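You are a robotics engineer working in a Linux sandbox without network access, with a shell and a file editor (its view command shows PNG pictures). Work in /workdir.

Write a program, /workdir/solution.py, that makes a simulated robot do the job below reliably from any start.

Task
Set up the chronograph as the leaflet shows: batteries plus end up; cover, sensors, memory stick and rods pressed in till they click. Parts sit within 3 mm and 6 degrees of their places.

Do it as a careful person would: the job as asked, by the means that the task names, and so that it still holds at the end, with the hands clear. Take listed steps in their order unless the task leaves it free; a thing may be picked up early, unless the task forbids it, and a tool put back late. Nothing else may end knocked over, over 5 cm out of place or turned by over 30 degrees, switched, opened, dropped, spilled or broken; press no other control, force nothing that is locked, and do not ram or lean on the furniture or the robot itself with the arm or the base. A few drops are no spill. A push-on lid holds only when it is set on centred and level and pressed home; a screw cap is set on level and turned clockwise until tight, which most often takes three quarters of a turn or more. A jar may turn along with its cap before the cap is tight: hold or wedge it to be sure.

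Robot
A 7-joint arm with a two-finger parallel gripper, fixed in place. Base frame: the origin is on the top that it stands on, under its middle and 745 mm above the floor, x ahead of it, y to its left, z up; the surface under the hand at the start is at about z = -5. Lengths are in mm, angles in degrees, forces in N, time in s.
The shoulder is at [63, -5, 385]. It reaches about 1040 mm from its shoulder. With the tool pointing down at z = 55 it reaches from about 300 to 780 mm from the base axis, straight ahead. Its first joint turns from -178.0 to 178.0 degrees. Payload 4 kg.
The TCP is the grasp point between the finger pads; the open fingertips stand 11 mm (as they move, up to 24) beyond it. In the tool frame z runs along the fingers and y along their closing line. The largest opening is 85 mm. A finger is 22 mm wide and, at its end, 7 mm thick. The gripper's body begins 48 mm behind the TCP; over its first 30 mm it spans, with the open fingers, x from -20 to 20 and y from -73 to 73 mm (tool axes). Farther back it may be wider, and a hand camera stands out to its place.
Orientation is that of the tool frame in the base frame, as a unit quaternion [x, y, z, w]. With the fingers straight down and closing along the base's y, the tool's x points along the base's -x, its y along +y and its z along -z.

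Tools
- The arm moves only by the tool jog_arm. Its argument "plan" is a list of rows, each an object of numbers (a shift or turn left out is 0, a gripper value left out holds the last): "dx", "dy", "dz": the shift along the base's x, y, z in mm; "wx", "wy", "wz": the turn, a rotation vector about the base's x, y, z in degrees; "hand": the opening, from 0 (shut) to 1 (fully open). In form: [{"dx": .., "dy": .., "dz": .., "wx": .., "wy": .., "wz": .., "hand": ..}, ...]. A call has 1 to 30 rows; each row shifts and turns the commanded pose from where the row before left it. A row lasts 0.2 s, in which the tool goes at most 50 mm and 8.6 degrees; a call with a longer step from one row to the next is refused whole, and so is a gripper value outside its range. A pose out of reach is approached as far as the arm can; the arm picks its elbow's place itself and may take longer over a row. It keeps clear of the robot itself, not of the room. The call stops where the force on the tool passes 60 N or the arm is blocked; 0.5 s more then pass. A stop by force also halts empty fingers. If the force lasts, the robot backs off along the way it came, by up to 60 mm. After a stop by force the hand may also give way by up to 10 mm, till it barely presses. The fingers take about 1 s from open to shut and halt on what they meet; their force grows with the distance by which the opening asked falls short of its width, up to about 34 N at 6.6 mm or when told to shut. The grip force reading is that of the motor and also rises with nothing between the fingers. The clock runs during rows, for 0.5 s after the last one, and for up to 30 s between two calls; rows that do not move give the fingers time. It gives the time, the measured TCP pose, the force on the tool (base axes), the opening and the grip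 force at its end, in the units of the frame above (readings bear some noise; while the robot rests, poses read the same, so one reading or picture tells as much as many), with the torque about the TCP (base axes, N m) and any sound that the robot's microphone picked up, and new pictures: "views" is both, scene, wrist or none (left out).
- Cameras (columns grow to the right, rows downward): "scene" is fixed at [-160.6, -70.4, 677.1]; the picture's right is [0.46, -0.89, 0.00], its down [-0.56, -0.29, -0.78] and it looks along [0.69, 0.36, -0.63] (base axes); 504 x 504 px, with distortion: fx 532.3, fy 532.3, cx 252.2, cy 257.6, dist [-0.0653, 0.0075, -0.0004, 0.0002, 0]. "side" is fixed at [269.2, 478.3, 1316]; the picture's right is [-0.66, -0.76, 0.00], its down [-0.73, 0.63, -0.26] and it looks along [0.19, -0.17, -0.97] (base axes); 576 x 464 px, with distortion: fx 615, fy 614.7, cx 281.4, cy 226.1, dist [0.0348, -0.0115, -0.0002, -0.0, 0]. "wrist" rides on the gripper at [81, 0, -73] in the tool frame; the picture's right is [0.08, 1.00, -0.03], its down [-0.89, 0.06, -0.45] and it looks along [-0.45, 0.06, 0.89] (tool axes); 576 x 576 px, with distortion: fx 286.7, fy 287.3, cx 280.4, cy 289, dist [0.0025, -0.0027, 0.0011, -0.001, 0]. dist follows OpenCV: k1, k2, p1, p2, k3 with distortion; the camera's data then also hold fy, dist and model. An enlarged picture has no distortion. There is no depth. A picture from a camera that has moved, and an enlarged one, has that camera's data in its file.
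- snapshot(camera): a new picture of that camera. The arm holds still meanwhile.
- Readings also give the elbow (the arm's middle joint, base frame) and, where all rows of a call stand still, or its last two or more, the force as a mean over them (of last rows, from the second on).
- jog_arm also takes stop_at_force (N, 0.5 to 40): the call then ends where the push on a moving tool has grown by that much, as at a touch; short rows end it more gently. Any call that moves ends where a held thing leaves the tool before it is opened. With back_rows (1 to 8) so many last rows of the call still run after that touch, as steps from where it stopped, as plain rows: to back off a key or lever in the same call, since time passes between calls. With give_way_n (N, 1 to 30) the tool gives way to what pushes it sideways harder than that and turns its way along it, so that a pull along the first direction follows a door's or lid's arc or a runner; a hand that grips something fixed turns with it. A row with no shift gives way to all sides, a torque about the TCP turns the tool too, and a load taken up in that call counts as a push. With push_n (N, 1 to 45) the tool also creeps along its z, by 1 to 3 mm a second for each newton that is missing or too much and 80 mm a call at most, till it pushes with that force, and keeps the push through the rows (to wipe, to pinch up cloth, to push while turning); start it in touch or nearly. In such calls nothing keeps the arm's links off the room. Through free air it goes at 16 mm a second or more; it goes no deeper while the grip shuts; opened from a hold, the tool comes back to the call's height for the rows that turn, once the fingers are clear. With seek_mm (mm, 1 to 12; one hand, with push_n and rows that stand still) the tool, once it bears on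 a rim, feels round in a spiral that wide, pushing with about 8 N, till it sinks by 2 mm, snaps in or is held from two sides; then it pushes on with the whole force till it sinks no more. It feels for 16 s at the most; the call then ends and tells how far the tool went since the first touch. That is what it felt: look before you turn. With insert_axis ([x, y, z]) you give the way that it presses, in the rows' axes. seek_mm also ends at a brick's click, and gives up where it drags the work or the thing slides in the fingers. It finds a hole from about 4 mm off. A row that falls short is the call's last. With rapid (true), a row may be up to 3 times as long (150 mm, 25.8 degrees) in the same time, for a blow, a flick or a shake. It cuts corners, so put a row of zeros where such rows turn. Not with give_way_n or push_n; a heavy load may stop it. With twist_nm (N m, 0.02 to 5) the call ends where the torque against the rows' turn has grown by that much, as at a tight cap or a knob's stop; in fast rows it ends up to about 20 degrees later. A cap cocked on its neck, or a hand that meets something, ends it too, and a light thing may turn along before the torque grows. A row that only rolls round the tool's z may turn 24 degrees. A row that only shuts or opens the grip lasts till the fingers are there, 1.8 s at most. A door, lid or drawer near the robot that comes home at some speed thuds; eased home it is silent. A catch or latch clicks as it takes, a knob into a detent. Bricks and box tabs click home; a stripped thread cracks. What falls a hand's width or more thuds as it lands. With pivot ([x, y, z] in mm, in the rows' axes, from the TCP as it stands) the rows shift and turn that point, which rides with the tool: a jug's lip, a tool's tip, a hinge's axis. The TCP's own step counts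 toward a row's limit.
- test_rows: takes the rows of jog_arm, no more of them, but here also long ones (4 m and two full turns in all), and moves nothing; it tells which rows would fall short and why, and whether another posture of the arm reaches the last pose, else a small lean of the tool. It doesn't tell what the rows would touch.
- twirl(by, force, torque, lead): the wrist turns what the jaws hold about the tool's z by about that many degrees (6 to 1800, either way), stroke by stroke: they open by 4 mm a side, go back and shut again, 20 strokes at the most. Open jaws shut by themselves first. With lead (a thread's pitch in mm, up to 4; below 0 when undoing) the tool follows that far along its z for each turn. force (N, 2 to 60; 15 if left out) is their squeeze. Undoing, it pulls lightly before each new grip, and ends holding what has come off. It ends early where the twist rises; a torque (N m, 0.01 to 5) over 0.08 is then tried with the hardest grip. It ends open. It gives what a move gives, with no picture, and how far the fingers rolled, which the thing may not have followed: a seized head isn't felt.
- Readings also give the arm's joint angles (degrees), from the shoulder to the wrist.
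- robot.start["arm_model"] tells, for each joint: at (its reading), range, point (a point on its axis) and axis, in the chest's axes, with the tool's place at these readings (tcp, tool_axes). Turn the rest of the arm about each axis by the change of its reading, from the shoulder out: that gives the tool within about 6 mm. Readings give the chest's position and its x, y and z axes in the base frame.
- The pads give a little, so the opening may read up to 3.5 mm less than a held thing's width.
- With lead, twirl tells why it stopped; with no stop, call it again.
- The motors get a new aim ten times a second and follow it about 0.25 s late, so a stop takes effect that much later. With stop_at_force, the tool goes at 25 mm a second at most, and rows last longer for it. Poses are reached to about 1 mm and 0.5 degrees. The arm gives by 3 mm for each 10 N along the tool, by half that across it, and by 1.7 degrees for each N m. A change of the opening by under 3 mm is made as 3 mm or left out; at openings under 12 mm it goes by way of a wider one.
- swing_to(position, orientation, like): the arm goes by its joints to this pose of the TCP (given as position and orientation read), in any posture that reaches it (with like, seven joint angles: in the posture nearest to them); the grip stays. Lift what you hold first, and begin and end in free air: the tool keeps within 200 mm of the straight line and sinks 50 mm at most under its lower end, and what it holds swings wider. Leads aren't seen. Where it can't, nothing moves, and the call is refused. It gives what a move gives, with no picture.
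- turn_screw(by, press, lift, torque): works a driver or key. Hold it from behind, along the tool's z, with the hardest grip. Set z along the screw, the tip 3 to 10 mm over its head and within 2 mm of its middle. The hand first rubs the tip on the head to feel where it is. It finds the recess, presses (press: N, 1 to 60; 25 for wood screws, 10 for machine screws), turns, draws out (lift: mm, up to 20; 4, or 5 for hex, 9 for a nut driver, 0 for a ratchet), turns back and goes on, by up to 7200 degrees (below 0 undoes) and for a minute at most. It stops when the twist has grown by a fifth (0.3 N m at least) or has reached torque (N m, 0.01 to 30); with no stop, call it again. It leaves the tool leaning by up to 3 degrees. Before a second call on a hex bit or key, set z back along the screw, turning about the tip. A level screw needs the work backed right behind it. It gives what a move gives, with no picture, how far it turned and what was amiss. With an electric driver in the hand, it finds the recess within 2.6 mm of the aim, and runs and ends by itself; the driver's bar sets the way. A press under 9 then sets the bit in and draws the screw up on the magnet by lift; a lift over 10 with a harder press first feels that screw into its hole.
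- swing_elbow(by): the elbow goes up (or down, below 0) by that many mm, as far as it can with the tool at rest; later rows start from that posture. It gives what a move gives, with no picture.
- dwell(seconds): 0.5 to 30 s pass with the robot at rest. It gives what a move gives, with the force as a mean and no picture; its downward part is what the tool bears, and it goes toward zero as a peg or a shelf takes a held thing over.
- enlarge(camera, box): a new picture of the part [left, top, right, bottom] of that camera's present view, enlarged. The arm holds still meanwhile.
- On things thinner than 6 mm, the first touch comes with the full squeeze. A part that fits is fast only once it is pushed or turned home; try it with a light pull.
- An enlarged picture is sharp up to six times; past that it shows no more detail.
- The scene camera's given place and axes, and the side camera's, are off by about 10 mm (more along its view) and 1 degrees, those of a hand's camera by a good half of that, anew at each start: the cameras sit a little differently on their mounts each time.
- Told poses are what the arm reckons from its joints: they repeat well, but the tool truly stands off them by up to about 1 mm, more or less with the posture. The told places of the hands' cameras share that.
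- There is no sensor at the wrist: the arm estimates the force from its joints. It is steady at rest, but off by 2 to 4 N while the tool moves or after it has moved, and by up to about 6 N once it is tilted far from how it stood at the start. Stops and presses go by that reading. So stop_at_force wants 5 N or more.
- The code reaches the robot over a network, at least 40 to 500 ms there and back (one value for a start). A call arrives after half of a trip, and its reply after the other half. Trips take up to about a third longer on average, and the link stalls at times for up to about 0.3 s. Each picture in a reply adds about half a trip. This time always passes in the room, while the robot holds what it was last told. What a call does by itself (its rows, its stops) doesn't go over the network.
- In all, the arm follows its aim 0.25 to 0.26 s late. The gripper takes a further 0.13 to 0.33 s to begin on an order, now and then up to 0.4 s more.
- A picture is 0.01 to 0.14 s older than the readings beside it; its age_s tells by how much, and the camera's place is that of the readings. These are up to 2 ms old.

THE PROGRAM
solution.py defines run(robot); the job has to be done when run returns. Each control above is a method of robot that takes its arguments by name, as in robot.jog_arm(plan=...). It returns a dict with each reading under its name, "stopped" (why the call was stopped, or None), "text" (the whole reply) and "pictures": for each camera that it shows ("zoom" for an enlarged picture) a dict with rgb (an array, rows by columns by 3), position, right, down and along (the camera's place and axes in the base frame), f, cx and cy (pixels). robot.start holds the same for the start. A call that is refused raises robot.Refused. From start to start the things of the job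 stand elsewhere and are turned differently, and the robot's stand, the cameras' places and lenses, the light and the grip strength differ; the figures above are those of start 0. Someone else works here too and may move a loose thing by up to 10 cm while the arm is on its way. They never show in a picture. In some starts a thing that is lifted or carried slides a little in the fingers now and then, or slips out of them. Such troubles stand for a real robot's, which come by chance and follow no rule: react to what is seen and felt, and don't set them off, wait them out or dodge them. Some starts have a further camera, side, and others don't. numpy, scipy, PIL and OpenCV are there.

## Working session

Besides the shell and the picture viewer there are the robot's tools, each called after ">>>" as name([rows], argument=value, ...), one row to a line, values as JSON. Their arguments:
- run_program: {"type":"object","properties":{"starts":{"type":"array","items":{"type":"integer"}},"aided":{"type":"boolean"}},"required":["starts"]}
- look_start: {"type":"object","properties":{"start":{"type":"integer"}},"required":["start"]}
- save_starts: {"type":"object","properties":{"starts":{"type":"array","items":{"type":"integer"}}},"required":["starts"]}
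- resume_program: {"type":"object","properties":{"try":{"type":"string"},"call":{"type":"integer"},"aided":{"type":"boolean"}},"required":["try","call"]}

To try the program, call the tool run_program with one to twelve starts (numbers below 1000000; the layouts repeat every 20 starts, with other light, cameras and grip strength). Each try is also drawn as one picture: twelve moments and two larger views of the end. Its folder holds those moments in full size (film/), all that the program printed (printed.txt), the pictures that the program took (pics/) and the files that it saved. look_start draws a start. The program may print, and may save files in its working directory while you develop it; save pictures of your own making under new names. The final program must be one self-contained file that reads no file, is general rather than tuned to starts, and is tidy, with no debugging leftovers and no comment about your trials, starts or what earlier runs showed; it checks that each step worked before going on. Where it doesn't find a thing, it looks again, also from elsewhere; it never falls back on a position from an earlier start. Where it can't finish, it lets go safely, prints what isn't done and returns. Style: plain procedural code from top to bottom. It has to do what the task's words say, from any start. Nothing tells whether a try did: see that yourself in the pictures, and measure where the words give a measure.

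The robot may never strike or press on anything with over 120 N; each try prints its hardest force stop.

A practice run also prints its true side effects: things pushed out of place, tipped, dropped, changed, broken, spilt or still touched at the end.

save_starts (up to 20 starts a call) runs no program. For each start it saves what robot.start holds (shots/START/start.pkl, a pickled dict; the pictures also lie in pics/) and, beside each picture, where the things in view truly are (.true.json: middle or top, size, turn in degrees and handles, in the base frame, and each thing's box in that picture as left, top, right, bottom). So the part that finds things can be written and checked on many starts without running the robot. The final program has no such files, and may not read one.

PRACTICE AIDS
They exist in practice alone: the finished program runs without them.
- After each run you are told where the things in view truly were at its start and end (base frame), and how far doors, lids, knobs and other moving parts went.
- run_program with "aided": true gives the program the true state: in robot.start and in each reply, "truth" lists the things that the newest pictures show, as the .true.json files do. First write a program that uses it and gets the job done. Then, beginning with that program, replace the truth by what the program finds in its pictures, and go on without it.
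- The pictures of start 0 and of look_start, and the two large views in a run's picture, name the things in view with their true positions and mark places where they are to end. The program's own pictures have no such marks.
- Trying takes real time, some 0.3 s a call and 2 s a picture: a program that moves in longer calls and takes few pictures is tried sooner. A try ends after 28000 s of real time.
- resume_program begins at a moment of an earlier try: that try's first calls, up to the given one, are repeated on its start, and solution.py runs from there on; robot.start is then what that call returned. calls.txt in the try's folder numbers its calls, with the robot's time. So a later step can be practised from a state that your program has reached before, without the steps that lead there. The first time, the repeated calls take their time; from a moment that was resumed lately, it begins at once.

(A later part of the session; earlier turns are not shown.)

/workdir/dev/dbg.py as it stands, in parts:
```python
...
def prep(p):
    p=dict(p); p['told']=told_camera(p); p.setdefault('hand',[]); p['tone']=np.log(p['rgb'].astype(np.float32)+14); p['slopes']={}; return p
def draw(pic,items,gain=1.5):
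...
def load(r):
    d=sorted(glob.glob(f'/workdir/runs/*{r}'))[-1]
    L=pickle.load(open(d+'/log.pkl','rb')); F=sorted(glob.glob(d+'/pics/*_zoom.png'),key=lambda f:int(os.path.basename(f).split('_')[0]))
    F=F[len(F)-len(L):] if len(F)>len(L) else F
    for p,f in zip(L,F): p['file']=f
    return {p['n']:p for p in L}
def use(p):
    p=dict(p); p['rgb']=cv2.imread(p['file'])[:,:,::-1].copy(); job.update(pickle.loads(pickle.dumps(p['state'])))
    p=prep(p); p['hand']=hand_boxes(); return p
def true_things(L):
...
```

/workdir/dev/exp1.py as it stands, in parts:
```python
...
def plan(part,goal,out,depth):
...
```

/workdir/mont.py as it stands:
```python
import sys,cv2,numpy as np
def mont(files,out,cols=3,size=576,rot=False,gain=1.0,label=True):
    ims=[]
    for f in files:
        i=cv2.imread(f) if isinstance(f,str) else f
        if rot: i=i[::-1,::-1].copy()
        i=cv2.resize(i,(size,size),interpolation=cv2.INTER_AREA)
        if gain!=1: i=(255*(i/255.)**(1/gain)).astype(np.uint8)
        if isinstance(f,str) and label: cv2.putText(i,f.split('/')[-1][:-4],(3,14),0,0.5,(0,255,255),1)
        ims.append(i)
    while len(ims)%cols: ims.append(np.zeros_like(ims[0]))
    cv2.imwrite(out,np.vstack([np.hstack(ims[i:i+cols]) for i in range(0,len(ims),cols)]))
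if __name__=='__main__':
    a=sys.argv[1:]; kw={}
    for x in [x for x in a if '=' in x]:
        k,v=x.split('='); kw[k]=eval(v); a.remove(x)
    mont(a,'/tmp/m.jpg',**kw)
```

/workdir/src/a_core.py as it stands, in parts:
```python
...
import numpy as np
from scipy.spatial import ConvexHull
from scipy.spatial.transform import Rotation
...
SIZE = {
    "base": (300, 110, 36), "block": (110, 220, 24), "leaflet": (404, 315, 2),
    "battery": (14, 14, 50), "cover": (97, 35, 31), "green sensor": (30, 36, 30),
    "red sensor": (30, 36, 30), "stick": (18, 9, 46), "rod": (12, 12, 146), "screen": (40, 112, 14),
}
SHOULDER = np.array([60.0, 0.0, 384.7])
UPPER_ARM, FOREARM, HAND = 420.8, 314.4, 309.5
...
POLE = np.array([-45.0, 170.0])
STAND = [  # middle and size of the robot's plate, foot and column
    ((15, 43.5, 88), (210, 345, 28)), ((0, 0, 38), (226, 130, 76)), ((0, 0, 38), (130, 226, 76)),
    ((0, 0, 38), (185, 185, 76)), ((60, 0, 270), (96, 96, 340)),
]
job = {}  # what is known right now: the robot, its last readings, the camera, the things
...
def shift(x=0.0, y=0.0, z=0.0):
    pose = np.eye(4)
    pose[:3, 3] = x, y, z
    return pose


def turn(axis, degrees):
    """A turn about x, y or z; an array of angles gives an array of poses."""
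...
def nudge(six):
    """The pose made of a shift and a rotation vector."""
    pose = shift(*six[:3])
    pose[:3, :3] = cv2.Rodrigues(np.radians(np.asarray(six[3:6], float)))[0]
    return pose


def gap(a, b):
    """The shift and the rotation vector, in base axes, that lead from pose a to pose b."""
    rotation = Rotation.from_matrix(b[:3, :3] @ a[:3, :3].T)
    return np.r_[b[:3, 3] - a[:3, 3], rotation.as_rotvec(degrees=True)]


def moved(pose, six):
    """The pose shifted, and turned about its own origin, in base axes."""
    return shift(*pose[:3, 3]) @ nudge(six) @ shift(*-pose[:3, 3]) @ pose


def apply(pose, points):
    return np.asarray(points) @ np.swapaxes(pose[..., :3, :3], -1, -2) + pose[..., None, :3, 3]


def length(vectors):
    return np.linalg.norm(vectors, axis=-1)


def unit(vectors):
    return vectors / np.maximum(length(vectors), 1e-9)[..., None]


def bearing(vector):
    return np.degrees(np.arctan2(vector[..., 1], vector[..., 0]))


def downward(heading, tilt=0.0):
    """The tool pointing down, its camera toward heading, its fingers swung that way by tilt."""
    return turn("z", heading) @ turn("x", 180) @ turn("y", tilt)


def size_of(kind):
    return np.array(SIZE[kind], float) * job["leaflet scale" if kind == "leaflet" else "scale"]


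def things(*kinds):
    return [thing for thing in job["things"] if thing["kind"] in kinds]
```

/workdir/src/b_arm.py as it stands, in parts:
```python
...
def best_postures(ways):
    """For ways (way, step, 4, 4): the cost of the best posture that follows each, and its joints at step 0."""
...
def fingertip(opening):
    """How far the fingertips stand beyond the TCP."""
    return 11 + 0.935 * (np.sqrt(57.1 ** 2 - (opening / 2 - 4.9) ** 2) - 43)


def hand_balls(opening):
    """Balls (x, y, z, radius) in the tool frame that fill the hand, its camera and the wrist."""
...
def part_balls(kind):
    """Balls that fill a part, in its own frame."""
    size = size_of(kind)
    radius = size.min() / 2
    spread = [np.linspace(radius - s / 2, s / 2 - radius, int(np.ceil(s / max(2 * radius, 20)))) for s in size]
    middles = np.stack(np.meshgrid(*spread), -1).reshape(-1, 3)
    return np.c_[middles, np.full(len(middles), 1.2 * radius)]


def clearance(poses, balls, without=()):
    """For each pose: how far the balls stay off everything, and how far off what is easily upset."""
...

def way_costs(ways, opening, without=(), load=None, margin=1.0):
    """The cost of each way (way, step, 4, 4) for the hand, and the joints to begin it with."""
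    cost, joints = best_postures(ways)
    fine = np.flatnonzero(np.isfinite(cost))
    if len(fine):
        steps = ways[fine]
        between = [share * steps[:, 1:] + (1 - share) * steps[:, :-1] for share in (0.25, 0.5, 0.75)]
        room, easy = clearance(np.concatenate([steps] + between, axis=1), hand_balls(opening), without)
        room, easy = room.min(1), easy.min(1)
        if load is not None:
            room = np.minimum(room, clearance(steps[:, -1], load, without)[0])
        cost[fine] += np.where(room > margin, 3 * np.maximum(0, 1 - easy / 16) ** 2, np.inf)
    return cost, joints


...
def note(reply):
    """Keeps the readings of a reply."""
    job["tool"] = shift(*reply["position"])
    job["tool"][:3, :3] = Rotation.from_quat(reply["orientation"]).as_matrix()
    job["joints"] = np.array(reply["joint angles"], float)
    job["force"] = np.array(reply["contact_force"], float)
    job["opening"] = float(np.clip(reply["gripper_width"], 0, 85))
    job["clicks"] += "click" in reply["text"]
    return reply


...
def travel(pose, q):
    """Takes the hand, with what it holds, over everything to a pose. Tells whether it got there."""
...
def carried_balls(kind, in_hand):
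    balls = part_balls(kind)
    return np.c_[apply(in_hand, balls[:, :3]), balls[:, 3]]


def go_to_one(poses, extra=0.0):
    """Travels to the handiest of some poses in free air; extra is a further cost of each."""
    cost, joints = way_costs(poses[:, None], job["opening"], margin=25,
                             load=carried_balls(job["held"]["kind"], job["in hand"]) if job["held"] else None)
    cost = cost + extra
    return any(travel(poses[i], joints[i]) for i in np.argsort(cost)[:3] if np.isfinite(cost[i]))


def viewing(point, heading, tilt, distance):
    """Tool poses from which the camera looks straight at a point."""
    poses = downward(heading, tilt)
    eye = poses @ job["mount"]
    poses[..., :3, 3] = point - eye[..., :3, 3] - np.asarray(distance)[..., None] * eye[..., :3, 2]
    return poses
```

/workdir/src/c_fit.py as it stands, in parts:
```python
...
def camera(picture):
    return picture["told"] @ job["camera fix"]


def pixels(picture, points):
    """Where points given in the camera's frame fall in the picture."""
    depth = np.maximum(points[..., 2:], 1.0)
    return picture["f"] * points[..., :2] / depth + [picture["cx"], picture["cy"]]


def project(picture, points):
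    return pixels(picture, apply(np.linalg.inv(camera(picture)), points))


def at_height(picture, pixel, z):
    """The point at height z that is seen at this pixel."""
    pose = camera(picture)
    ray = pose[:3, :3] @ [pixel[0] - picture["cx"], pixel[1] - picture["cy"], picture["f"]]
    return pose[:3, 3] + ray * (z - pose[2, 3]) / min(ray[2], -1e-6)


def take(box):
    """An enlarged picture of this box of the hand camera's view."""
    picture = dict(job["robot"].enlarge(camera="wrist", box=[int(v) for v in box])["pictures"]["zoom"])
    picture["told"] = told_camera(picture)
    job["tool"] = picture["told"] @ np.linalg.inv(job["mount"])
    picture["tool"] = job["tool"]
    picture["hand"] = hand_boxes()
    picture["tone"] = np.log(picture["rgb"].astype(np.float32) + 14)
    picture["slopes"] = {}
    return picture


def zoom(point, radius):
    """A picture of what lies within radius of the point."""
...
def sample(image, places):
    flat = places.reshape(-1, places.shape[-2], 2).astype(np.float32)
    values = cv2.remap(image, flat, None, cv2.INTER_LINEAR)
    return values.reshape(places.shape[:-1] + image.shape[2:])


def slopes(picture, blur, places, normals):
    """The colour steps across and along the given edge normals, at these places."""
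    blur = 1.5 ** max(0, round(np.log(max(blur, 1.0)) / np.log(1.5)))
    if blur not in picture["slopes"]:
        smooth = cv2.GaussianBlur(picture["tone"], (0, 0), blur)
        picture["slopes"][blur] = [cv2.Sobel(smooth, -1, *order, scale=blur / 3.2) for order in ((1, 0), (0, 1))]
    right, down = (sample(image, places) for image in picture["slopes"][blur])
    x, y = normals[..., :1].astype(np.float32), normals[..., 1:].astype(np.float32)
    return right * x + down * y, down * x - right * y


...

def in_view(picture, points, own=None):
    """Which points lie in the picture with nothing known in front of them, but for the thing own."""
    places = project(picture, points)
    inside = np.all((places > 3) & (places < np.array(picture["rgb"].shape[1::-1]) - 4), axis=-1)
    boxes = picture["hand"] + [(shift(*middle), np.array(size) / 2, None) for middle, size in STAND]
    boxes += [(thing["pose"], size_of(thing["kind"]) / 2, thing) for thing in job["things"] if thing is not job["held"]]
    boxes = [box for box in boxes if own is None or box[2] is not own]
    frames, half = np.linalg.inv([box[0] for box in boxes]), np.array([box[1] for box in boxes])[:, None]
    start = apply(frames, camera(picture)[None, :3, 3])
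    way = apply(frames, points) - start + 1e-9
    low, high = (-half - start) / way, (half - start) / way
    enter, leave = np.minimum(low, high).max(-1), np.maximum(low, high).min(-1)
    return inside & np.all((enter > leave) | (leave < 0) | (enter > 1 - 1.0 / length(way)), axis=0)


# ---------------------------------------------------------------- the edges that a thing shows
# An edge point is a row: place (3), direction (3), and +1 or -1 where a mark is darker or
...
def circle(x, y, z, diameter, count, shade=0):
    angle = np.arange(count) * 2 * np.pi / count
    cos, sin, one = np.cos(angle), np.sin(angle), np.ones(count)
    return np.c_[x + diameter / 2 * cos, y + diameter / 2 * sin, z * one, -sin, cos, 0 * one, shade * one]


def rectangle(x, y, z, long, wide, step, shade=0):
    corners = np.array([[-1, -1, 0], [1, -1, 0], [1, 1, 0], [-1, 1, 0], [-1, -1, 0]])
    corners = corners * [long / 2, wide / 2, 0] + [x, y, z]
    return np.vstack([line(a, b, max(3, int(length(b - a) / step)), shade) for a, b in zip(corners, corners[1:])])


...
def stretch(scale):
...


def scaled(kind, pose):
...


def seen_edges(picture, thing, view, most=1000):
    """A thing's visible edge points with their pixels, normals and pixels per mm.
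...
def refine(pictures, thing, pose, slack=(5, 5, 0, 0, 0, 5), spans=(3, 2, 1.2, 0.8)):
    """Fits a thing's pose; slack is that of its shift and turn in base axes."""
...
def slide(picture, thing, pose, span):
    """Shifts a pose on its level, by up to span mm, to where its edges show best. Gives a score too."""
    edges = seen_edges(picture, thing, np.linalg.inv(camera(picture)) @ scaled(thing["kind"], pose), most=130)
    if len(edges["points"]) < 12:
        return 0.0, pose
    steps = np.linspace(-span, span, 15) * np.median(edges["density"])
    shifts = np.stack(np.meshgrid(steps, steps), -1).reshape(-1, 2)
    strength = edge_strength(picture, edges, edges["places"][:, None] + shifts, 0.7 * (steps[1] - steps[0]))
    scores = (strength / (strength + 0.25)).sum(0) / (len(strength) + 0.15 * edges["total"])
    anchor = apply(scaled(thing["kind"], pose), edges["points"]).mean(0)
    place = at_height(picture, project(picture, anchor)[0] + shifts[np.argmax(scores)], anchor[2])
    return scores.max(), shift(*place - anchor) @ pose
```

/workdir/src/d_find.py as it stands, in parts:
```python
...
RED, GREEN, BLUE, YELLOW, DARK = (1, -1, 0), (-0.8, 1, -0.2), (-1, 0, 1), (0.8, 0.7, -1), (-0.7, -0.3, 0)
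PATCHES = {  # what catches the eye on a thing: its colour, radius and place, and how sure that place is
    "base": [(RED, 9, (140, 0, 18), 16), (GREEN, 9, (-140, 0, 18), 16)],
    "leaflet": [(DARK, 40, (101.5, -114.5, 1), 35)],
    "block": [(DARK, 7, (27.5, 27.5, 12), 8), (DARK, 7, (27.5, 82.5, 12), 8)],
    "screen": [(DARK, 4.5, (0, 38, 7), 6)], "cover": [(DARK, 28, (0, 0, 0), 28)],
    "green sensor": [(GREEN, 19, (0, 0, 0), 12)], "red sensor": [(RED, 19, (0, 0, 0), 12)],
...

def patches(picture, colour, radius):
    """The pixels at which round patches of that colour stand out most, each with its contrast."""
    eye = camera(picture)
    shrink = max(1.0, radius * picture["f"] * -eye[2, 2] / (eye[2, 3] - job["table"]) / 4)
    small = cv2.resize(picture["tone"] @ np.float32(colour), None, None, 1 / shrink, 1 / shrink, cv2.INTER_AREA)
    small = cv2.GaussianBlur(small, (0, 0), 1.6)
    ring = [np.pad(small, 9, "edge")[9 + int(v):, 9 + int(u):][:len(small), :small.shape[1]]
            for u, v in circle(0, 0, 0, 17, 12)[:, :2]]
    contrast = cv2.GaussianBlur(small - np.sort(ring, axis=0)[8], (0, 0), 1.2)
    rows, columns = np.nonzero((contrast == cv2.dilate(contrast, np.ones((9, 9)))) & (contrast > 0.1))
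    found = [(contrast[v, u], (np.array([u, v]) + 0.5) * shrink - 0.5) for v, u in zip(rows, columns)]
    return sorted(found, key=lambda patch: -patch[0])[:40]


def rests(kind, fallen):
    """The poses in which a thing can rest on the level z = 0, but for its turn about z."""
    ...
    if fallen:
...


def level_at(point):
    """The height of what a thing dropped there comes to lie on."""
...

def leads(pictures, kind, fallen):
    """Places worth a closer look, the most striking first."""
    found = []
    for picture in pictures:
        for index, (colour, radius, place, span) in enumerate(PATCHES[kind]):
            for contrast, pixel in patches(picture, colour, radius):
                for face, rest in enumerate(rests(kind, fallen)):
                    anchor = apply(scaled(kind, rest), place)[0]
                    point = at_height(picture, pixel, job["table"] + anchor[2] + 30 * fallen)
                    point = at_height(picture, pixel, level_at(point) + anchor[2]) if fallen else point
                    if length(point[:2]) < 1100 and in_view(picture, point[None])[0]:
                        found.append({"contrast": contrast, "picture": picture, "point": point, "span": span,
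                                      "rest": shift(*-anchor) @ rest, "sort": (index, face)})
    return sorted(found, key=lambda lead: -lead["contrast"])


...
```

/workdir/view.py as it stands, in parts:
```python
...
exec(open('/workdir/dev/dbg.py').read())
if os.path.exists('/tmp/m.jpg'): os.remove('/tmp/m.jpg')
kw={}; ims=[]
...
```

```bash
cd /workdir && sed -i 's/^from scipy.spatial import ConvexHull/from scipy.optimize import least_squares\nfrom scipy.spatial import ConvexHull/' src/a_core.py && cat > src/e_cal.py <<'E'
def calibrate(base, pictures):
    """Finds the camera's true place on the hand, the kit's scale and the table's height from views of the base."""
    sightings = []
    for picture in pictures:
        pose = slide(picture, base, slide(picture, base, base["pose"], 30)[1], 10)[1]
        pose, share = refine([picture], base, pose, (10, 10, 25, 2, 2, 3), (8, 6, 4, 3, 2, 1.2, 0.8))
        edges = seen_edges(picture, base, np.linalg.inv(camera(picture)) @ scaled("base", pose))
        if share > 0.6 and len(edges["points"]) > 0.45 * edges["total"]:
            sightings.append((picture, edges))
    if len(sightings) < 5:
        return False
    slack = np.array([5, 5, 12, 0.7, 0.7, 0.7, 15, 15, 15, 0, 0, 3, 0.05])

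    def misses(numbers):
        x, rows = numbers * slack, [numbers]
        pose = scaled("base", moved(base["pose"], x[6:12])) @ stretch(1 + x[12])
        for picture, edges in sightings:
            view = np.linalg.inv(camera(picture) @ nudge(x)) @ pose
            miss = pixels(picture, apply(view, edges["points"])) - edges["places"]
            rows.append(0.2 * (miss / edges["density"][:, None]).ravel())
        return np.concatenate(rows)

    best = least_squares(misses, np.zeros(len(slack))).x * slack
    job["camera fix"] = job["camera fix"] @ nudge(best)
    job["scale"] *= 1 + best[12]
    base["pose"] = moved(base["pose"], best[6:12])
    job["table"] = base["pose"][2, 3] - size_of("base")[2] / 2
    return len(sightings)


E
cat > dev/t_cal.py <<'E'
exec(open('/workdir/dev/dbg.py').read())
rng=np.random.default_rng(0)
for s in eval(sys.argv[1]):
    L=load(f'start{s}'); T=true_things(L)
    cal=[use(p) for p in L.values() if p['tag'].startswith('calib')]
    pics=[use(p) for p in L.values() if p['tag'].startswith('survey') and p['f']>400]
    job['leaflet scale']=1
    tb=[t for t in T if t['kind']=='base'][0]; base={'kind':'base','pose':moved(tb['pose'],rng.normal(size=6)*[7,7,3,0,0,.7])}; job['scale']=tb['t']['size'][0]/300*(1+rng.normal()*.02)
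    n=calibrate(base,pics+cal); E=[]
    for p in pics:
        for t in T:
            if t['kind'] in('screen','red sensor','green sensor') and in_view(p,t['pose'][None,:3,3])[0]:
                sc,P=slide(p,t,t['pose'],12); P,sh=refine([p],t,P)
                if sh>.7: E.append(length(gap(t['pose'],P)[:2]))
    print(s,n,gap(np.eye(4),job['camera fix']),'base',gap(tb['pose'],base['pose'])[[0,1,5]],'len err %.2f'%(job['scale']*300-tb['t']['size'][0]),'table err %.2f'%(job['table']-tb['t']['foot_top_z'][0]),'res %.1f %.1f'%(np.mean(E),max(E)),flush=True)
    pickle.dump({k:job[k] for k in('camera fix','scale','table')},open(f'/tmp/cal{s}.pkl','wb'))
E
cat > par.sh <<'E'
export OMP_NUM_THREADS=1 OPENBLAS_NUM_THREADS=1; f=$1; shift
(python3 $f "range(20,30)" "$@" > /tmp/o1 2>&1 & python3 $f "range(30,40)" "$@" > /tmp/o2 2>&1; wait); cat /tmp/o1 /tmp/o2
E
bash par.sh dev/t_cal.py
```

```text
20 13 [ 0.61 -5.12  8.59 -0.04  0.41  0.14] base [-0.25 -0.46  0.53] len err -1.07 table err 0.52 res 1.3 2.5
21 12 [-1.41 -2.61 -1.32 -0.08 -0.39 -0.32] base [ 1.35  0.24 -0.13] len err 0.17 table err -0.38 res 1.8 2.2
22 13 [ 0.34  2.34 23.63 -0.36 -0.08 -0.26] base [-0.38 -0.58  0.4 ] len err 0.06 table err -1.64 res 1.5 2.6
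23 12 [-3.88 -3.89 -5.38  0.48 -0.79 -0.17] base [ 0.69 -0.31  0.28] len err 0.02 table err -0.53 res 1.5 2.4
24 13 [ -2.35  -3.48 -20.32  -0.35   0.38  -0.36] base [ 0.31 -0.24  0.13] len err 0.05 table err 0.05 res 0.8 1.7
25 13 [ 2.59  5.    5.82 -0.12 -0.14  0.11] base [ 0.25 -0.2   0.15] len err -0.30 table err 0.01 res 0.6 1.3
26 10 [-3.93 -1.31 -0.19 -0.14  0.07 -0.12] base [-0.28 -0.01  0.5 ] len err 0.99 table err 0.16 res 1.2 1.7
27 13 [-0.23 -0.41  8.77  0.04 -0.17  0.06] base [-0.5  -0.09 -0.25] len err 0.04 table err 0.14 res 0.4 0.9
28 11 [ 2.52 -0.5   1.45 -0.39 -0.27  0.73] base [-0.58  0.29 -0.22] len err -0.43 table err 0.39 res 0.5 0.8
29 11 [-3.92 -0.26 -0.55  0.05 -1.02  0.09] base [ 0.91  0.24 -0.29] len err 0.34 table err -0.82 res 1.1 2.1
30 13 [ 2.08 -2.63 -1.62 -0.04  0.63  0.13] base [-0.03  0.89 -0.  ] len err 0.89 table err -0.62 res 1.6 2.1
31 11 [-1.56 -5.51  3.24 -0.41  0.7  -0.42] base [ 0.69 -1.04 -0.43] len err 0.03 table err 0.53 res 0.6 1.0
32 12 [ 4.34 -4.09 -5.22 -0.57  0.4  -0.1 ] base [0.25 0.48 0.05] len err -0.12 table err -0.25 res 1.5 2.9
33 10 [ 1.42  4.19 12.24 -0.14 -0.5   0.16] base [-0.05  0.08  0.4 ] len err 0.11 table err -0.08 res 0.7 1.1
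34 13 [-5.43 -3.26 -0.03 -0.44  0.04 -0.11] base [0.41 0.15 0.59] len err 0.41 table err -0.70 res 1.2 2.3
35 13 [-0.95  0.64  4.35  0.2   0.26  0.11] base [-0.04 -0.33  0.31] len err -0.24 table err 0.41 res 1.0 1.7
36 10 [-1.92 -6.52 -0.44 -0.34  0.59 -0.01] base [-1.02 -0.64 -0.28] len err -0.77 table err -0.06 res 1.4 2.3
37 13 [-0.65  0.26 -1.11  0.23 -0.08 -0.21] base [ 0.02 -0.77 -0.  ] len err 0.67 table err 1.23 res 1.0 1.7
38 12 [-0.84 -3.98 -7.12  0.47 -0.02 -0.38] base [-0.68 -0.27 -0.39] len err 0.45 table err 0.24 res 1.1 1.8
39 13 [-7.79  6.26 -1.41 -0.13  0.16  0.93] base [-0.76 -0.78  0.06] len err -0.09 table err 0.53 res 0.8 1.5
```

```bash
cd /workdir && python3 - <<'E'
s=open('src/a_core.py').read()
s=s.replace('''SHOULDER = np''','''# For each part, in the leaflet's order: its seats on the base; the height over the table of its foot when seated,
# of the rim that it enters and of what it passes over; the height of the fingertips on it; whether it clicks.
STEPS = {
    "battery": {"seats": [(-30, 22), (0, 22), (30, 22)], "foot": 12, "rim": 41, "over": 41, "hold": 34, "clicks": 0},
    "cover": {"seats": [(0, 22)], "foot": 36, "rim": 41, "over": 62, "hold": 10, "clicks": 1},
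    "green sensor": {"seats": [(-115, 0)], "foot": 22, "rim": 36, "over": 36, "hold": 17, "clicks": 1},
    "red sensor": {"seats": [(115, 0)], "foot": 22, "rim": 36, "over": 36, "hold": 17, "clicks": 1},
    "stick": {"seats": [(55, -30)], "foot": 24, "rim": 36, "over": 36, "hold": 24, "clicks": 1},
    "rod": {"seats": [(x, y) for x in (-115, 115) for y in (-38, 38)],
            "foot": 12, "rim": 36, "over": 36, "hold": 96, "clicks": 1},
    "screen": {"seats": [(-115, 0), (115, 0)], "foot": 140, "rim": 157, "over": 158, "hold": 2, "clicks": 0},
}
# What stands in the parts block: x, y, and how deep.
IN_BLOCK = [("stick", 27.5, -82.5, 12)] + [("rod", -27.5, y, 20) for y in (-82.5, -27.5, 27.5, 82.5)]
ROUND = ("battery", "rod")

SHOULDER = np''')
s=s.rstrip()+'''


def put(thing, pose):
    """Notes a thing's new pose; what stands on it goes along."""
    for other in job["things"]:
        if other["on"] is thing:
            other["pose"] = pose @ np.linalg.inv(thing["pose"]) @ other["pose"]
    thing["pose"] = pose


def grid(*choices):
    """Every combination of the choices, as one array for each."""
    return np.reshape(np.meshgrid(*choices), (len(choices), -1))


'''
open('src/a_core.py','w').write(s)

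s=open('src/b_arm.py').read()
s=s.replace('''    job["clicks"] += "click" in reply["text"]
''','''    heard = " ".join(row for row in reply["text"].splitlines() if row.startswith("heard"))
    job["clicks"] += heard.count("snap") + heard.count("click") - heard.count("pop")
''')
s=s.replace('''    middles = np.stack(np.meshgrid(*spread), -1).reshape(-1, 3)
''','''    middles = grid(*spread).T
''')
a=s.index('def go_to_one'); b=s.index('def viewing')
s=s[:a]+'''def go_to_one(poses, extra=0.0):
    """Travels to the handiest of some poses in free air; extra is a further cost of each."""
    cost, joints = way_costs(poses[:, None], job["opening"], margin=25,
                             load=carried_balls(job["held"]["kind"], job["in hand"]) if job["held"] else None)
    return first_reached(poses, cost + extra, joints) is not None


def first_reached(poses, cost, joints):
    """Tries the cheapest poses in turn, and gives the index of the one that the hand got to."""
    cost = cost + np.nan_to_num(np.abs(joints - job["joints"]).max(-1)) / 400
    for index in np.argsort(cost)[:6]:
        if np.isfinite(cost[index]) and not dropped() and travel(poses[index], joints[index]):
            return index
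    return None


def dropped():
    """Whether the part that should be in the hand has left it."""
    return job["held"] is not None and job["opening"] < job["grip width"] - 3


'''+s[b:].rstrip()+'\n\n\n'
open('src/b_arm.py','w').write(s)

s=open('src/c_fit.py').read()
s=s.replace('''    picture["slopes"] = {}
''','')
s=s.replace('''    if blur not in picture["slopes"]:
''','''    if job.get("slopes of") is not picture:
        job["slopes of"], job["slopes"] = picture, {}
    if blur not in job["slopes"]:
''').replace('picture["slopes"]','job["slopes"]')
a=s.index('def in_view'); b=s.index('# ---------------------------------------------------------------- the edges that')
s=s[:a]+'''def unhidden(eyes, points, own=None, boxes=()):
    """Which points have nothing known between them and the eye, but for the thing own."""
    boxes = list(boxes) + [(shift(*middle), np.array(size) / 2, None) for middle, size in STAND]
    boxes += [(thing["pose"], size_of(thing["kind"]) / 2, thing) for thing in job["things"] if thing is not job["held"]]
    boxes = [box for box in boxes if own is None or box[2] is not own]
    frames, half = np.linalg.inv([box[0] for box in boxes]), np.array([box[1] for box in boxes])[:, None]
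    start = apply(frames, eyes)
    way = apply(frames, points) - start + 1e-9
    low, high = (-half - start) / way, (half - start) / way
    enter, leave = np.minimum(low, high).max(-1), np.maximum(low, high).min(-1)
    return np.all((enter > leave) | (leave < 0) | (enter > 1 - 1.0 / length(way)), axis=0)


def in_view(picture, points, own=None):
    places = project(picture, points)
    inside = np.all((places > 3) & (places < np.array(picture["rgb"].shape[1::-1]) - 4), axis=-1)
    return inside & unhidden(camera(picture)[None, :3, 3], points, own, picture["hand"])


'''+s[b:]
s=s.replace("np.stack(np.meshgrid(steps, steps), -1).reshape(-1, 2)","grid(steps, steps).T")
open('src/c_fit.py','w').write(s)

s=open('src/d_find.py').read()
s=s.replace('''[(DARK, 7, (27.5, 27.5, 12), 8), (DARK, 7, (27.5, 82.5, 12), 8)]''','''[(YELLOW, 9, (27.5, -82.5, 29), 10), (DARK, 7, (27.5, 27.5, 12), 8)]''')
s=s[:s.index('def leads(')]+'''def leads(pictures, kind, patch, fallen):
    """Where such a patch shows, the most striking first, each with the pose that puts the patch at the origin."""
    colour, radius, place, span = patch
    seen = [(contrast, pixel, picture) for picture in pictures for contrast, pixel in patches(picture, colour, radius)]
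    seen.sort(key=lambda one: -one[0])
    found = []
    for rest in rests(kind, fallen):
        anchor, kept = apply(scaled(kind, rest), place)[0], []
        for _, pixel, picture in seen:
            level = level_at(at_height(picture, pixel, job["table"] + 30 + anchor[2])) if fallen else job["table"]
            point = at_height(picture, pixel, level + anchor[2])
            twins = [length(gap(other["told"], picture["told"])) for other, at, _ in kept if length(at - point) < span + 6]
            fresh = len(twins) < 2 and all(apart > 20 for apart in twins)
            if fresh and length(point[:2]) < 1100 and in_view(picture, point[None])[0]:
                kept.append((picture, point, shift(*-anchor) @ rest))
                if len(kept) > 6 + len(pictures):
                    break
        found += kept
    return found


def examine(picture, thing, poses, span, slack=(8, 8, 0, 0, 0, 8)):
    """The best fit near these poses, and its merit: about 0.5 or more where the thing is there."""
    tries = sorted((slide(picture, thing, pose, span) for pose in poses), key=lambda one: -one[0])
    spans = [width for width in (9, 6, 4) if width < span / 2] + [3, 2, 1.2, 0.8]
    fits = [refine([picture], thing, pose, slack, spans) for _, pose in tries[:2]]
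    merits = [share * slide(picture, thing, pose, 0.7)[0] * colour_suits(picture, thing, pose) for pose, share in fits]
    return max(merits), fits[np.argmax(merits)][0]


def colour_suits(picture, thing, pose):
    """Whether a battery is blue at its minus end, and a sensor of its own colour."""
    kind, pose = thing["kind"], scaled(thing["kind"], pose)
    if kind not in ("battery", "green sensor", "red sensor"):
        return True
    facing = 7 * unit(apply(np.linalg.inv(pose), camera(picture)[:3, 3])[0, :2])
    points = apply(pose, [(*facing, z) for z in (-20, -16, -12, -8, -4, 0, 4)])
    points = points[in_view(picture, points, thing)]
    if not len(points):
        return thing["on"] is not None
    return np.median(sample(picture["tone"], project(picture, points)) @ PATCHES[kind][0][0]) > 0.1 + 0.3 * ("red" in kind)


def candidates(pictures, kind, fallen=False, height_slack=0):
    """Poses at which the pictures may show such a thing, as (merit, pose, picture), the best first."""
    found, kept = [], []
    for patch in PATCHES[kind]:
        for picture, point, rest in leads(pictures, kind, patch, fallen):
            across = length((np.abs(rest[:3, :3]) @ size_of(kind))[:2])
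            count = 1 if kind in ROUND and rest[2, 2] > 0.9 else int(np.clip(across / 2, 25, 75))
            poses = shift(*point) @ turn("z", np.arange(count) * 360 / count) @ rest
            found.append(examine(picture, {"kind": kind, "on": None}, poses, patch[3], (8, 8, height_slack, 0, 0, 8))
                         + (picture,))
    for one in sorted(found, key=lambda one: -one[0]):
        if one[0] > 0.18 and all(length(gap(one[1], other[1])[:3]) > 25 for other in kept):
            kept.append(one)
    return kept


# ---------------------------------------------------------------- looking about

def survey(again=False):
    """Pictures of the whole table from high above; again, from other places than at first."""
    places = [(-80, 320), (-48, 380), (-16, 430), (16, 430), (48, 430), (80, 400)]
    if again:
        places = [(-100, 290), (-64, 270), (-32, 340), (0, 470), (32, 330), (64, 460)]
    pictures = []
    for azimuth, out in places[::1 if job["joints"][0] < 10 else -1]:
        if go_to_one((shift(*SHOULDER[:2]) @ turn("z", azimuth) @ shift(out, 0, 440) @ downward(90, 26))[None]):
            width = job["lens"]["rgb"].shape[1]
            pictures += [take(width * np.array([left, 0.12, left + 0.5, 0.62])) for left in (0, 0.25, 0.5)]
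    return pictures


def look_at(point, radius, earlier=()):
    """A list with one picture of a place, from where it shows well and otherwise than in the earlier pictures."""
    heading, tilt, distance = grid(np.arange(0, 360, 30), (-15, 0, 12), (370, 480, 620))
    poses = viewing(point, heading, tilt, distance)
    eyes = (poses @ job["mount"])[:, :3, 3]
    cost = np.where(poses[:, 2, 3] > 225, distance / 250 + np.abs(tilt) / 30, np.inf)
    for spot in point + np.vstack([circle(0, 0, 0, 0.7 * radius, 6)[:, :3], np.zeros(3)]):
        cost += 0.8 * ~unhidden(eyes, spot[None])
    for picture in earlier:
        cost += 5 * (length(unit(eyes - point) - unit(camera(picture)[:3, 3] - point)) < 0.3)
    return [zoom(point, radius)] if go_to_one(poses, cost) else []


def search(pictures, kind, fallen=False):
    """The pose of a thing that the pictures hint at and a closer look bears out, or None."""
    for _, pose, _ in candidates(pictures, kind, fallen)[:3]:
        close = []
        for _ in range(2):
            close += look_at(pose[:3, 3], length(size_of(kind)) / 2 + 35, close)
            for merit, found, _ in candidates(close[-1:], kind, fallen)[:1]:
                if merit > SURE:
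                    return found
    return None


def search_about(point, kind, fallen=False):
    """Looks for a thing round the place where it was, then all over the table."""
    near = look_at(point, length(size_of(kind)) / 2 + 140)
    near += look_at(point, length(size_of(kind)) / 2 + 220, near)
    pose = search(near, kind, fallen)
    for again in (False, True):
        if pose is None:
            pose = search(survey(again), kind, fallen)
    return pose


def add(kind, pose, on=None, depth=0.0):
    """Makes a thing known; on is what it stands in, depth how deep."""
    job["things"].append({"kind": kind, "pose": pose, "on": on, "depth": depth})
    job["ground"] += [apply(pose, [side * size_of(kind)[0] / 2, 0, 0])[0, :2] for side in (-1, 1)]
    job["area"] = ConvexHull(job["ground"]).equations
    return job["things"][-1]


def forget(thing):
    job["things"] = [other for other in job["things"] if other is not thing]


def add_unscaled(pictures, kind, scale):
    """Finds a thing of unknown scale, which follows from its standing on the table."""
    for merit, pose, picture in candidates(pictures, kind, height_slack=25)[:1]:
        if merit > 0.3:
            eye = camera(picture)[:3, 3]
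            factor = (eye[2] - job["table"]) / (eye[2] - pose[2, 3] + rests(kind, False)[0][2, 3])
            job[scale] *= factor
            return add(kind, shift(*(factor - 1) * (pose[:3, 3] - eye)) @ pose)
    return None


'''
s=s.replace('''

def patches(''','''SURE = 0.36  # the merit from which on a close look counts as proof


def patches(''',1)
c=open('src/e_cal.py').read().replace("return len(sightings)","return True")
s+='''def views_of_base(base):
    """Close pictures of the base with the hand turned and tilted in many ways."""
    pictures, top = [], apply(scaled("base", base["pose"]), [0, 0, 18])[0]
    for heading, tilt, distance in ((130, 8, 290), (60, 20, 300), (0, 0, 290), (-60, 35, 310), (-130, 8, 290)):
        aside, lean, back = grid((0, -20, 20), (0, -10, 10, -20), (0, 50, 100))
        poses = viewing(top, bearing(top - SHOULDER) + heading + aside, tilt + lean, distance + back)
        if go_to_one(poses, np.abs(aside) / 20 + np.abs(lean) / 10 + back / 50):
            pictures.append(zoom(top, 185))
    return pictures


'''+c+'''def take_stock():
    """Finds the base, the leaflet and the parts. Gives what is missing, if anything."""
    pictures = []
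    for again in (False, True):
        pictures += survey(again)
        job["things"] = []
        base, leaflet = add_unscaled(pictures, "base", "scale"), add_unscaled(pictures, "leaflet", "leaflet scale")
        if base and leaflet and calibrate(base, pictures + views_of_base(base)):
            break
    else:
        return "base" if leaflet else "leaflet"
    forget(leaflet)
    if not add_unscaled(pictures, "leaflet", "leaflet scale"):
        job["things"].append(leaflet)
    for kind in ["green sensor", "red sensor", "block", "screen", "screen", "cover"] + ["battery"] * 3:
        pose = search(pictures, kind)
        for again in (True, False):
            if pose is None:
                pictures = survey(again)
                pose = search(pictures, kind, fallen=kind != "block" and not again)
        if pose is None:
            return kind
        thing = add(kind, pose)
        for inside, x, y, depth in IN_BLOCK * (kind == "block"):
            place = np.array([x, y, 12 - depth + SIZE[inside][2] / 2]) * job["scale"]
            add(inside, pose @ shift(*place), thing, depth * job["scale"])
    return None


'''
open('src/d_find.py','w').write(s)
import os; os.remove('src/e_cal.py')
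E
cat > src/e_work.py <<'E'
# ---------------------------------------------------------------- choosing a grip
# A grip is the tool's pose in the part's frame.

def alike(kind):
    """The turns that leave a part looking the same."""
    return turn("z", np.arange(0, 360, 15 if kind in ROUND else 180))


def seat_pose(kind, seat):
    place = np.array([*seat, STEPS[kind]["foot"] - 18 + SIZE[kind][2] / 2]) * job["scale"]
    return things("base")[0]["pose"] @ shift(*place)


def way_in(kind, mark):
    """How far above its seat a part is when its foot is level with the rim, or with what it passes over."""
    return (STEPS[kind][mark] - STEPS[kind]["foot"]) * job["scale"]


def taking_ways(part, tools):
    lifted = shift(z=part["depth"] + 8) @ tools
    return np.stack([tools @ shift(z=-65), tools, lifted, lifted @ shift(z=-40)], axis=1)


def setting_ways(tools, height):
    above = shift(z=height + 12) @ tools
    return np.stack([above @ shift(z=-35), above, tools, tools @ shift(z=-60)], axis=1)


def grips(part):
    """The grips that suit a part as it rests, each with its cost, its width and the part's turns that allow it."""
    kind, size, turns = part["kind"], size_of(part["kind"]), alike(part["kind"])
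    hold, upright = STEPS[kind]["hold"] * job["scale"], part["pose"][2, 2] > 0.9
    level = part["pose"][2, 3] - np.abs(part["pose"][2, :3]) @ size / 2
    inset = min(7.0, (size[2] - hold) / 2)
    for side in (90,) if kind == "screen" else (0, 90) if "sensor" in kind or not upright else (0,):
        width = size[0 if side else 1]
        for tilt in (0, 10, -10, 20, -20, 30, -30, 40, -40, 48, 56):
            cos, sin = np.abs(turn("z", tilt)[:2, 0])
            grip = shift(z=hold + inset * cos + 11 * sin - size[2] / 2 if upright else size[2] / 8)
            grip = grip @ downward(side, tilt) @ shift(z=inset - fingertip(min(width, 85)))
            tools = part["pose"] @ turns @ grip
            usable = (np.abs(tools[:, 2, 1]) < 0.1) & (tools[:, 2, 2] < -0.5) & (width < 70)
            if usable.any():
                tool = tools[usable][0]
                lowest = apply(tool, [(x, 0, fingertip(width)) for x in (-11, 11)])[:, 2].min()
                back = max(0.0, level + 1.6 - lowest) / tool[2, 2]
                yield abs(tilt) / 15 + (tilt / 25) ** 2, grip @ shift(z=back), width, turns[usable]


def plans(part, goals, height):
    """Ways to take a part such that it can be set down at one of the goals, the best first."""
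    found = []
    for cost, grip, width, turns in grips(part):
        load = carried_balls(part["kind"], np.linalg.inv(grip))
        taking, joints = way_costs(taking_ways(part, part["pose"] @ turns @ grip), width + 12, [part], load)
        setting = way_costs(setting_ways(goals @ grip, height), width + 9, [part])[0]
        if np.isfinite(taking.min() + setting.min()):
            found.append({"cost": cost + taking.min() + setting.min(), "grip": grip, "width": width,
                          "turns": turns, "costs": taking, "joints": joints})
    return sorted(found, key=lambda plan: plan["cost"])


E
cat > dev/t_plan.py <<'E'
exec(open('/workdir/dev/dbg.py').read())
import time
def setup(s):
    L=load(f'start{s}'); T=true_things(L); job.update(L[max(L)]['state']); job.update(pickle.load(open(f'/tmp/cal{s}.pkl','rb')))
    job.update({'things':[],'ground':[np.zeros(2)],'leaflet scale':1.03,'held':None})
    g=lambda k:[t for t in T if t['kind']==k]
    if not g('leaflet'): T.append({'kind':'leaflet','pose':shift(498,563,125)@turn('z',-1)@turn('x',54)})
    r=np.array([t['pose'][:3,3] for t in g('rod')]); st=g('stick')[0]['pose'][:3,3]; d=length((r-st)[:,:2]); 
    P=shift(*r.mean(0)[:2],job['table']+12*job['scale'])@turn('z',bearing(r[d.argmax()]-r[d.argmin()])-90)@shift(27.5*job['scale'])
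    blk=add('block',P)
    for t in T:
        k=t['kind']
        if k=='block': continue
        if k!='leaflet': t['pose'][2,3]=job['table']+size_of(k)[2]/2+{'rod':4,'stick':12}.get(k,0)*job['scale']
        add(k,t['pose'],blk if k in('rod','stick') else None,{'rod':20,'stick':12}.get(k,0))
if __name__=='__main__':
  for s in eval(sys.argv[1]):
    setup(s); o=[]; t0=time.time()
    for kind,step in STEPS.items():
        for seat in sorted(step['seats'],key=lambda seat:length(seat_pose(kind,seat)[:2,3]-SHOULDER[:2])):
            part=max([t for t in things(kind) if t['on'] is not things('base')[0]],key=lambda t:abs(length(t['pose'][:2,3]-SHOULDER[:2])-450))
            P=plans(part,seat_pose(kind,seat)@alike(kind),way_in(kind,'over'))
            if not P: o.append(kind[:3]+' NONE')
            else:
                g=P[0]['grip']; tilt=round(np.degrees(np.arcsin(g[2,0])))
                if P[0]['cost']>2: o.append(f"{kind[:3]} t{tilt} c{P[0]['cost']:.1f} n{len(P)}")
            part['pose']=seat_pose(kind,seat); part['on']=things('base')[0]
    print(s,'; '.join(o),round(time.time()-t0),flush=True)
E
sed -i "s/; p\['slopes'\]={}//" dev/dbg.py; sed -i 's/margin=1.0):/margin=0.8):/' src/b_arm.py; bash par.sh dev/t_plan.py
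```

```text
20  2
21 gre t30 c4.9 n2 3
22 cov NONE 3
23 gre NONE 3
24 cov NONE; sti t-20 c3.4 n1 3
25 gre t-10 c2.0 n9 3
26 bat t-10 c2.2 n11; cov t-30 c4.9 n6 3
27 bat t-20 c2.5 n8 2
28 cov t-20 c2.4 n10; scr NONE 3
29 bat t-30 c4.0 n6; gre t-20 c2.4 n16; red t-40 c5.9 n4; rod t-20 c2.3 n10; scr t-10 c3.4 n9 2
30 bat t40 c5.9 n4; gre t10 c2.2 n9 2
31 cov NONE; sti t-20 c3.7 n1; scr t-20 c2.3 n7 3
32 scr NONE 2
33  2
34 red t20 c2.6 n4; scr NONE 2
35 bat t-30 c4.1 n6; red t-30 c4.2 n9; sti t-20 c3.4 n1; rod t-10 c2.2 n10 3
36 bat t20 c3.2 n8; red t40 c6.1 n3 2
37  2
38 cov t-30 c4.0 n7; scr t-20 c4.0 n5 3
39 bat t-20 c2.4 n10; cov t-20 c2.5 n10; scr t-20 c3.6 n7 2
```

```bash
cd /workdir && cat > /tmp/a.py <<'E'
__name__='x'
exec(open('/workdir/dev/t_plan.py').read())
ims=[]
for s,kind,i in ((22,'cover',0),(24,'cover',0),(31,'cover',0),(26,'cover',0),(23,'green sensor',0),(28,'screen',(590,17)),(32,'screen',(526,242)),(34,'screen',(608,126))):
    setup(s); part=things(kind)[0] if i==0 else min(things(kind),key=lambda t:length(t['pose'][:2,3]-i))
    c=part['pose'][:2,3]; im=np.full((480,480,3),255,np.uint8); px=lambda P:((np.array(P)[...,:2]-c)*[1,-1]*1.0+240).astype(np.int32)
    for pose,size,col in [(t['pose'],size_of(t['kind']),(0,0,255) if t is part else (0,0,0)) for t in job['things']]+[(shift(*m),np.array(z),(255,0,0)) for m,z in STAND]:
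        cv2.polylines(im,[px(apply(pose,np.array([[-1,-1,0],[1,-1,0],[1,1,0],[-1,1,0]])*size/2))],True,col,1)
    cv2.circle(im,tuple(px(SHOULDER)),3,(0,128,0),-1); cv2.circle(im,tuple(px(POLE)),30,(0,128,0),1); cv2.putText(im,str(s),(3,25),0,0.8,(0,0,255),2); cv2.rectangle(im,(0,0),(479,479),(128,128,128))
    ims.append(im)
    for cost,grip,width,turns in list(grips(part))[:1]:
        W=taking_ways(part,part['pose']@turns@grip); print(s,kind,best_postures(W)[0],clearance(W,hand_balls(width+12),[part])[0].round(1).tolist())
mont(ims,'/tmp/m.jpg',cols=4,size=400)
E
python3 /tmp/a.py
```

```text
22 cover [inf inf] [[0.9, -11.1, -10.2, 0.9], [0.9, -11.1, -10.2, 0.9]]
24 cover [inf inf] [[-11.0, -24.9, -28.9, -15.1], [-5.9, -24.9, -28.9, -15.1]]
31 cover [inf inf] [[11.3, -2.7, -2.6, 7.2], [11.3, -2.7, -2.6, 7.2]]
26 cover [inf inf] [[17.1, 9.6, 9.6, 10.7], [17.1, -18.5, -10.5, 10.7]]
23 green sensor [0.11 1.61] [[-20.0, -24.0, -24.0, -22.2], [-20.0, -24.0, -24.0, -22.2]]
28 screen [0.15 0.22] [[-8.9, -9.9, -9.9, -9.9], [-8.9, -9.9, -9.9, -9.9]]
32 screen [0.11 0.3 ] [[16.7, 3.5, 11.5, 16.7], [16.7, 3.5, 11.5, 16.7]]
34 screen [0.17 0.2 ] [[25.8, 3.5, 11.5, 25.7], [25.8, 3.5, 11.5, 25.7]]
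```

View /tmp/m.jpg

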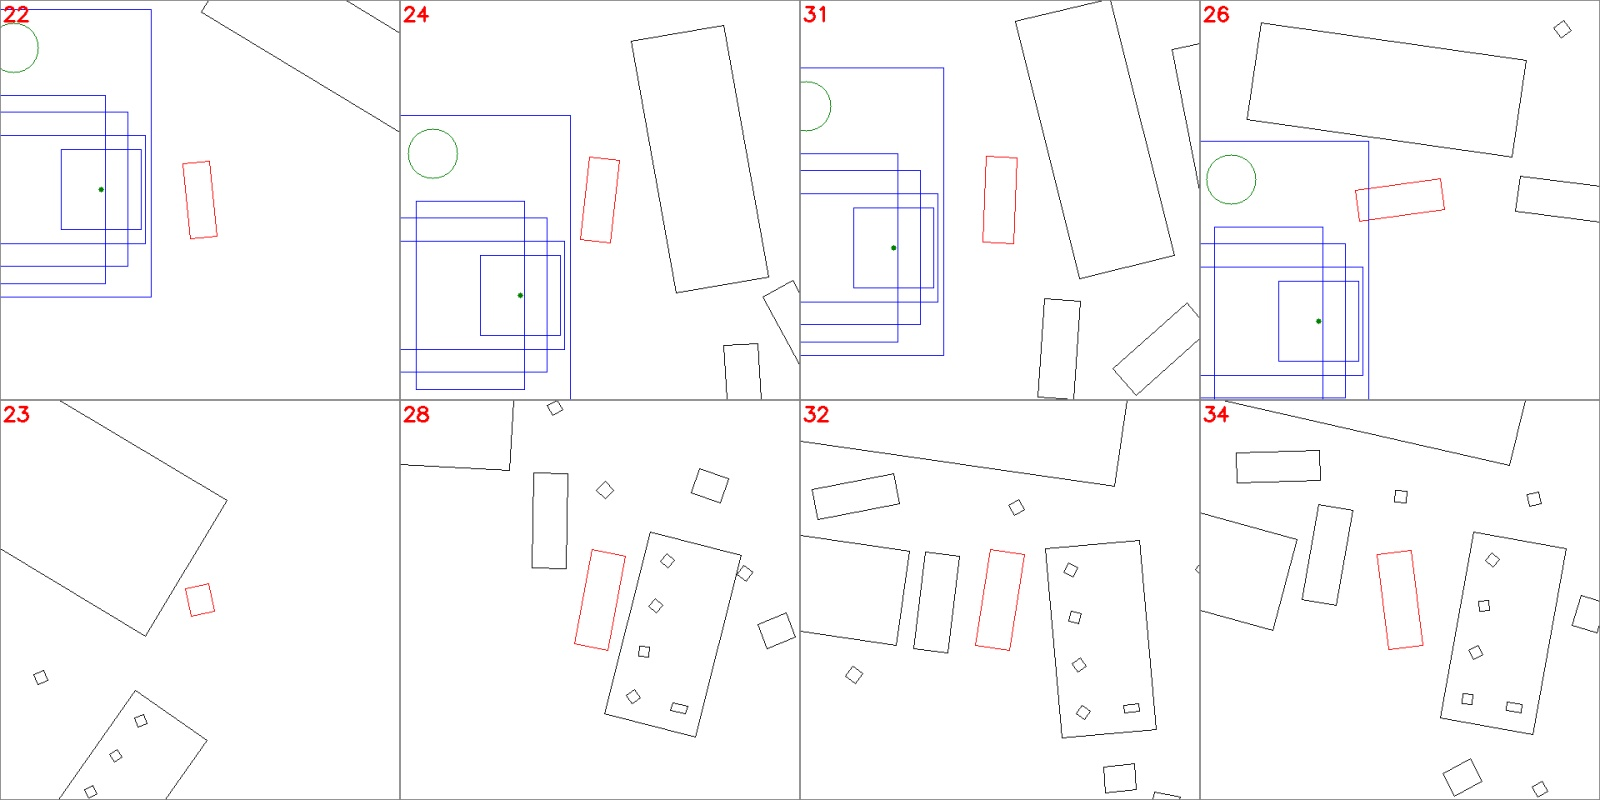

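```bash
cd /workdir && python3 - <<'E'
s=open('src/e_work.py').read()
s=s[:s.index('def grips(')]+'''def grips(part, rough):
    """The grips that suit a part as it rests. Rough ones serve only to fetch it out of a tight place:
    they are shallow, may lie off its middle, and may be askew so that the closing fingers turn it."""
    kind, size, turns = part["kind"], size_of(part["kind"]), alike(part["kind"])
    upright = part["pose"][2, 2] > 0.9
    boxy = rough and upright and kind not in ROUND and not part["on"]
    hold = size[2] - 9 if boxy else STEPS[kind]["hold"] * job["scale"]
    level = part["pose"][2, 3] - np.abs(part["pose"][2, :3]) @ size / 2
    inset = min(7.0, (size[2] - hold) / 2)
    for side in (90,) if kind == "screen" else (0, 90) if "sensor" in kind or not upright else (0,):
        width, long = size[:2] if side else size[1::-1]
        ends = (0, long / 2 - 12, 12 - long / 2) if boxy and long > 60 else (0,)
        for tilt, end, skew in grid((0, 10, -10, 20, -20, 30, -30, 40, -40, 48, 56), ends,
                                    (0, 14, -14, 27, -27) if boxy else (0,)).T:
            cos, sin = np.abs(turn("z", tilt)[:2, 0])
            height = hold + inset * cos + (3 if boxy else 11) * sin - size[2] / 2 if upright else size[2] / 8
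            spot = turn("z", side) @ shift(end, 0, height)
            hand = downward(0, tilt) @ shift(z=inset - fingertip(min(width, 85)))
            tools = part["pose"] @ turns @ spot @ hand
            usable = (np.abs(tools[:, 2, 1]) < 0.1) & (tools[:, 2, 2] < -0.5) & (width < 70)
            if usable.any():
                tool = tools[usable][0]
                lowest = apply(tool, [(x, 0, fingertip(width)) for x in (-11, 11)])[:, 2].min()
                hand = hand @ shift(z=max(0.0, level + 1.6 - lowest) / tool[2, 2])
                cos, sin = np.abs(turn("z", skew)[:2, 0])
                yield {"cost": abs(tilt) / 15 + (tilt / 25) ** 2 + abs(end) / 30 + (skew / 12) ** 2,
                       "aim": spot @ turn("z", skew) @ hand, "in hand": np.linalg.inv(spot @ hand), "width": width,
                       "opening": (width + 22 * sin) / cos + (6 if rough else 12), "turns": turns[usable]}


def plans(part, seat):
    """Ways to take a part, the best first: those that let it go straight to its seat, then rough ones."""
    kind, found = part["kind"], []
    for rough in (False, True):
        for plan in grips(part, rough) if len(found) < 3 else ():
            ways = taking_ways(part, part["pose"] @ plan["turns"] @ plan["aim"])
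            costs, joints = way_costs(ways, plan["opening"], [part], carried_balls(kind, plan["in hand"]))
            plan.update(cost=plan["cost"] + costs.min() + 5 * rough, costs=costs, joints=joints, rough=rough)
            if not rough and np.isfinite(plan["cost"]):
                tools = seat_pose(kind, seat) @ alike(kind) @ plan["aim"]
                plan["cost"] += way_costs(setting_ways(tools, way_in(kind, "over")), plan["width"] + 9, [part])[0].min()
            found += [plan] * bool(np.isfinite(plan["cost"]))
    return sorted(found, key=lambda plan: plan["cost"])


def free_spots(part):
    """Poses of a part standing on the table within easy reach, with room all round."""
    out, azimuth = grid(np.arange(300, 701, 40), np.arange(-90, 91, 5))
    spots = shift(*SHOULDER[:2], job["table"]) @ turn("z", azimuth)
    spots[:, :3, 3] += out[:, None] * spots[:, :3, 0]
    room = 40 - (spots[:, :2, 3] @ job["area"][:, :2].T + job["area"][:, 2]).max(-1)
    for other in job["things"]:
        if other is not part:
            flat = shift(*other["pose"][:3, 3]) @ turn("z", bearing(other["pose"][:, 0]))
            half = np.abs(flat[:3, :3].T @ other["pose"][:3, :3]) @ size_of(other["kind"]) / 2
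            beyond = (np.abs(apply(np.linalg.inv(flat), spots[:, :3, 3])) - half)[:, :2]
            room = np.minimum(room, length(np.maximum(beyond, 0)))
    size = size_of(part["kind"])
    room -= length(size[:2]) / 2
    cost = np.maximum(0, 50 - room) / 8 + np.abs(out - 480) / 150 + length(spots[:, :3, 3] - part["pose"][:3, 3]) / 300
    best = [index for index in np.argsort(cost)[:6] if room[index] > 8]
    return (spots[best, None] @ turn("z", np.arange(0, 360, 30)) @ shift(z=size[2] / 2)).reshape(-1, 4, 4)


'''
open('src/e_work.py','w').write(s)
s=open('src/b_arm.py').read()
s=s.replace("clearance(steps[:, -1], load, without)[0])","clearance(steps[:, -2:], load, without)[0].min(1) + 2 + 30 * any(\n                thing[\"on\"] for thing in without))")
open('src/b_arm.py','w').write(s)
s=open('dev/t_plan.py').read()
s=s.replace("g=P[0]['grip']","g=P[0]['aim']").replace("""n{len(P)}")""","""n{len(P)}"+(f" ROUGH at{g[:3,3].round()} op{P[0]['opening']:.0f} spots{free_spots(part)[:1,:2,3].round()} q{P[0]['joints'][P[0]['costs'].argmin()].round()}" if P[0]['rough'] else ''))""").replace(">2:",">3.5:")
open('dev/t_plan.py','w').write(s)
E
bash par.sh dev/t_plan.py | grep " t"
```

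```text
TypeError: plans() takes 2 positional arguments but 3 were given
TypeError: plans() takes 2 positional arguments but 3 were given
```

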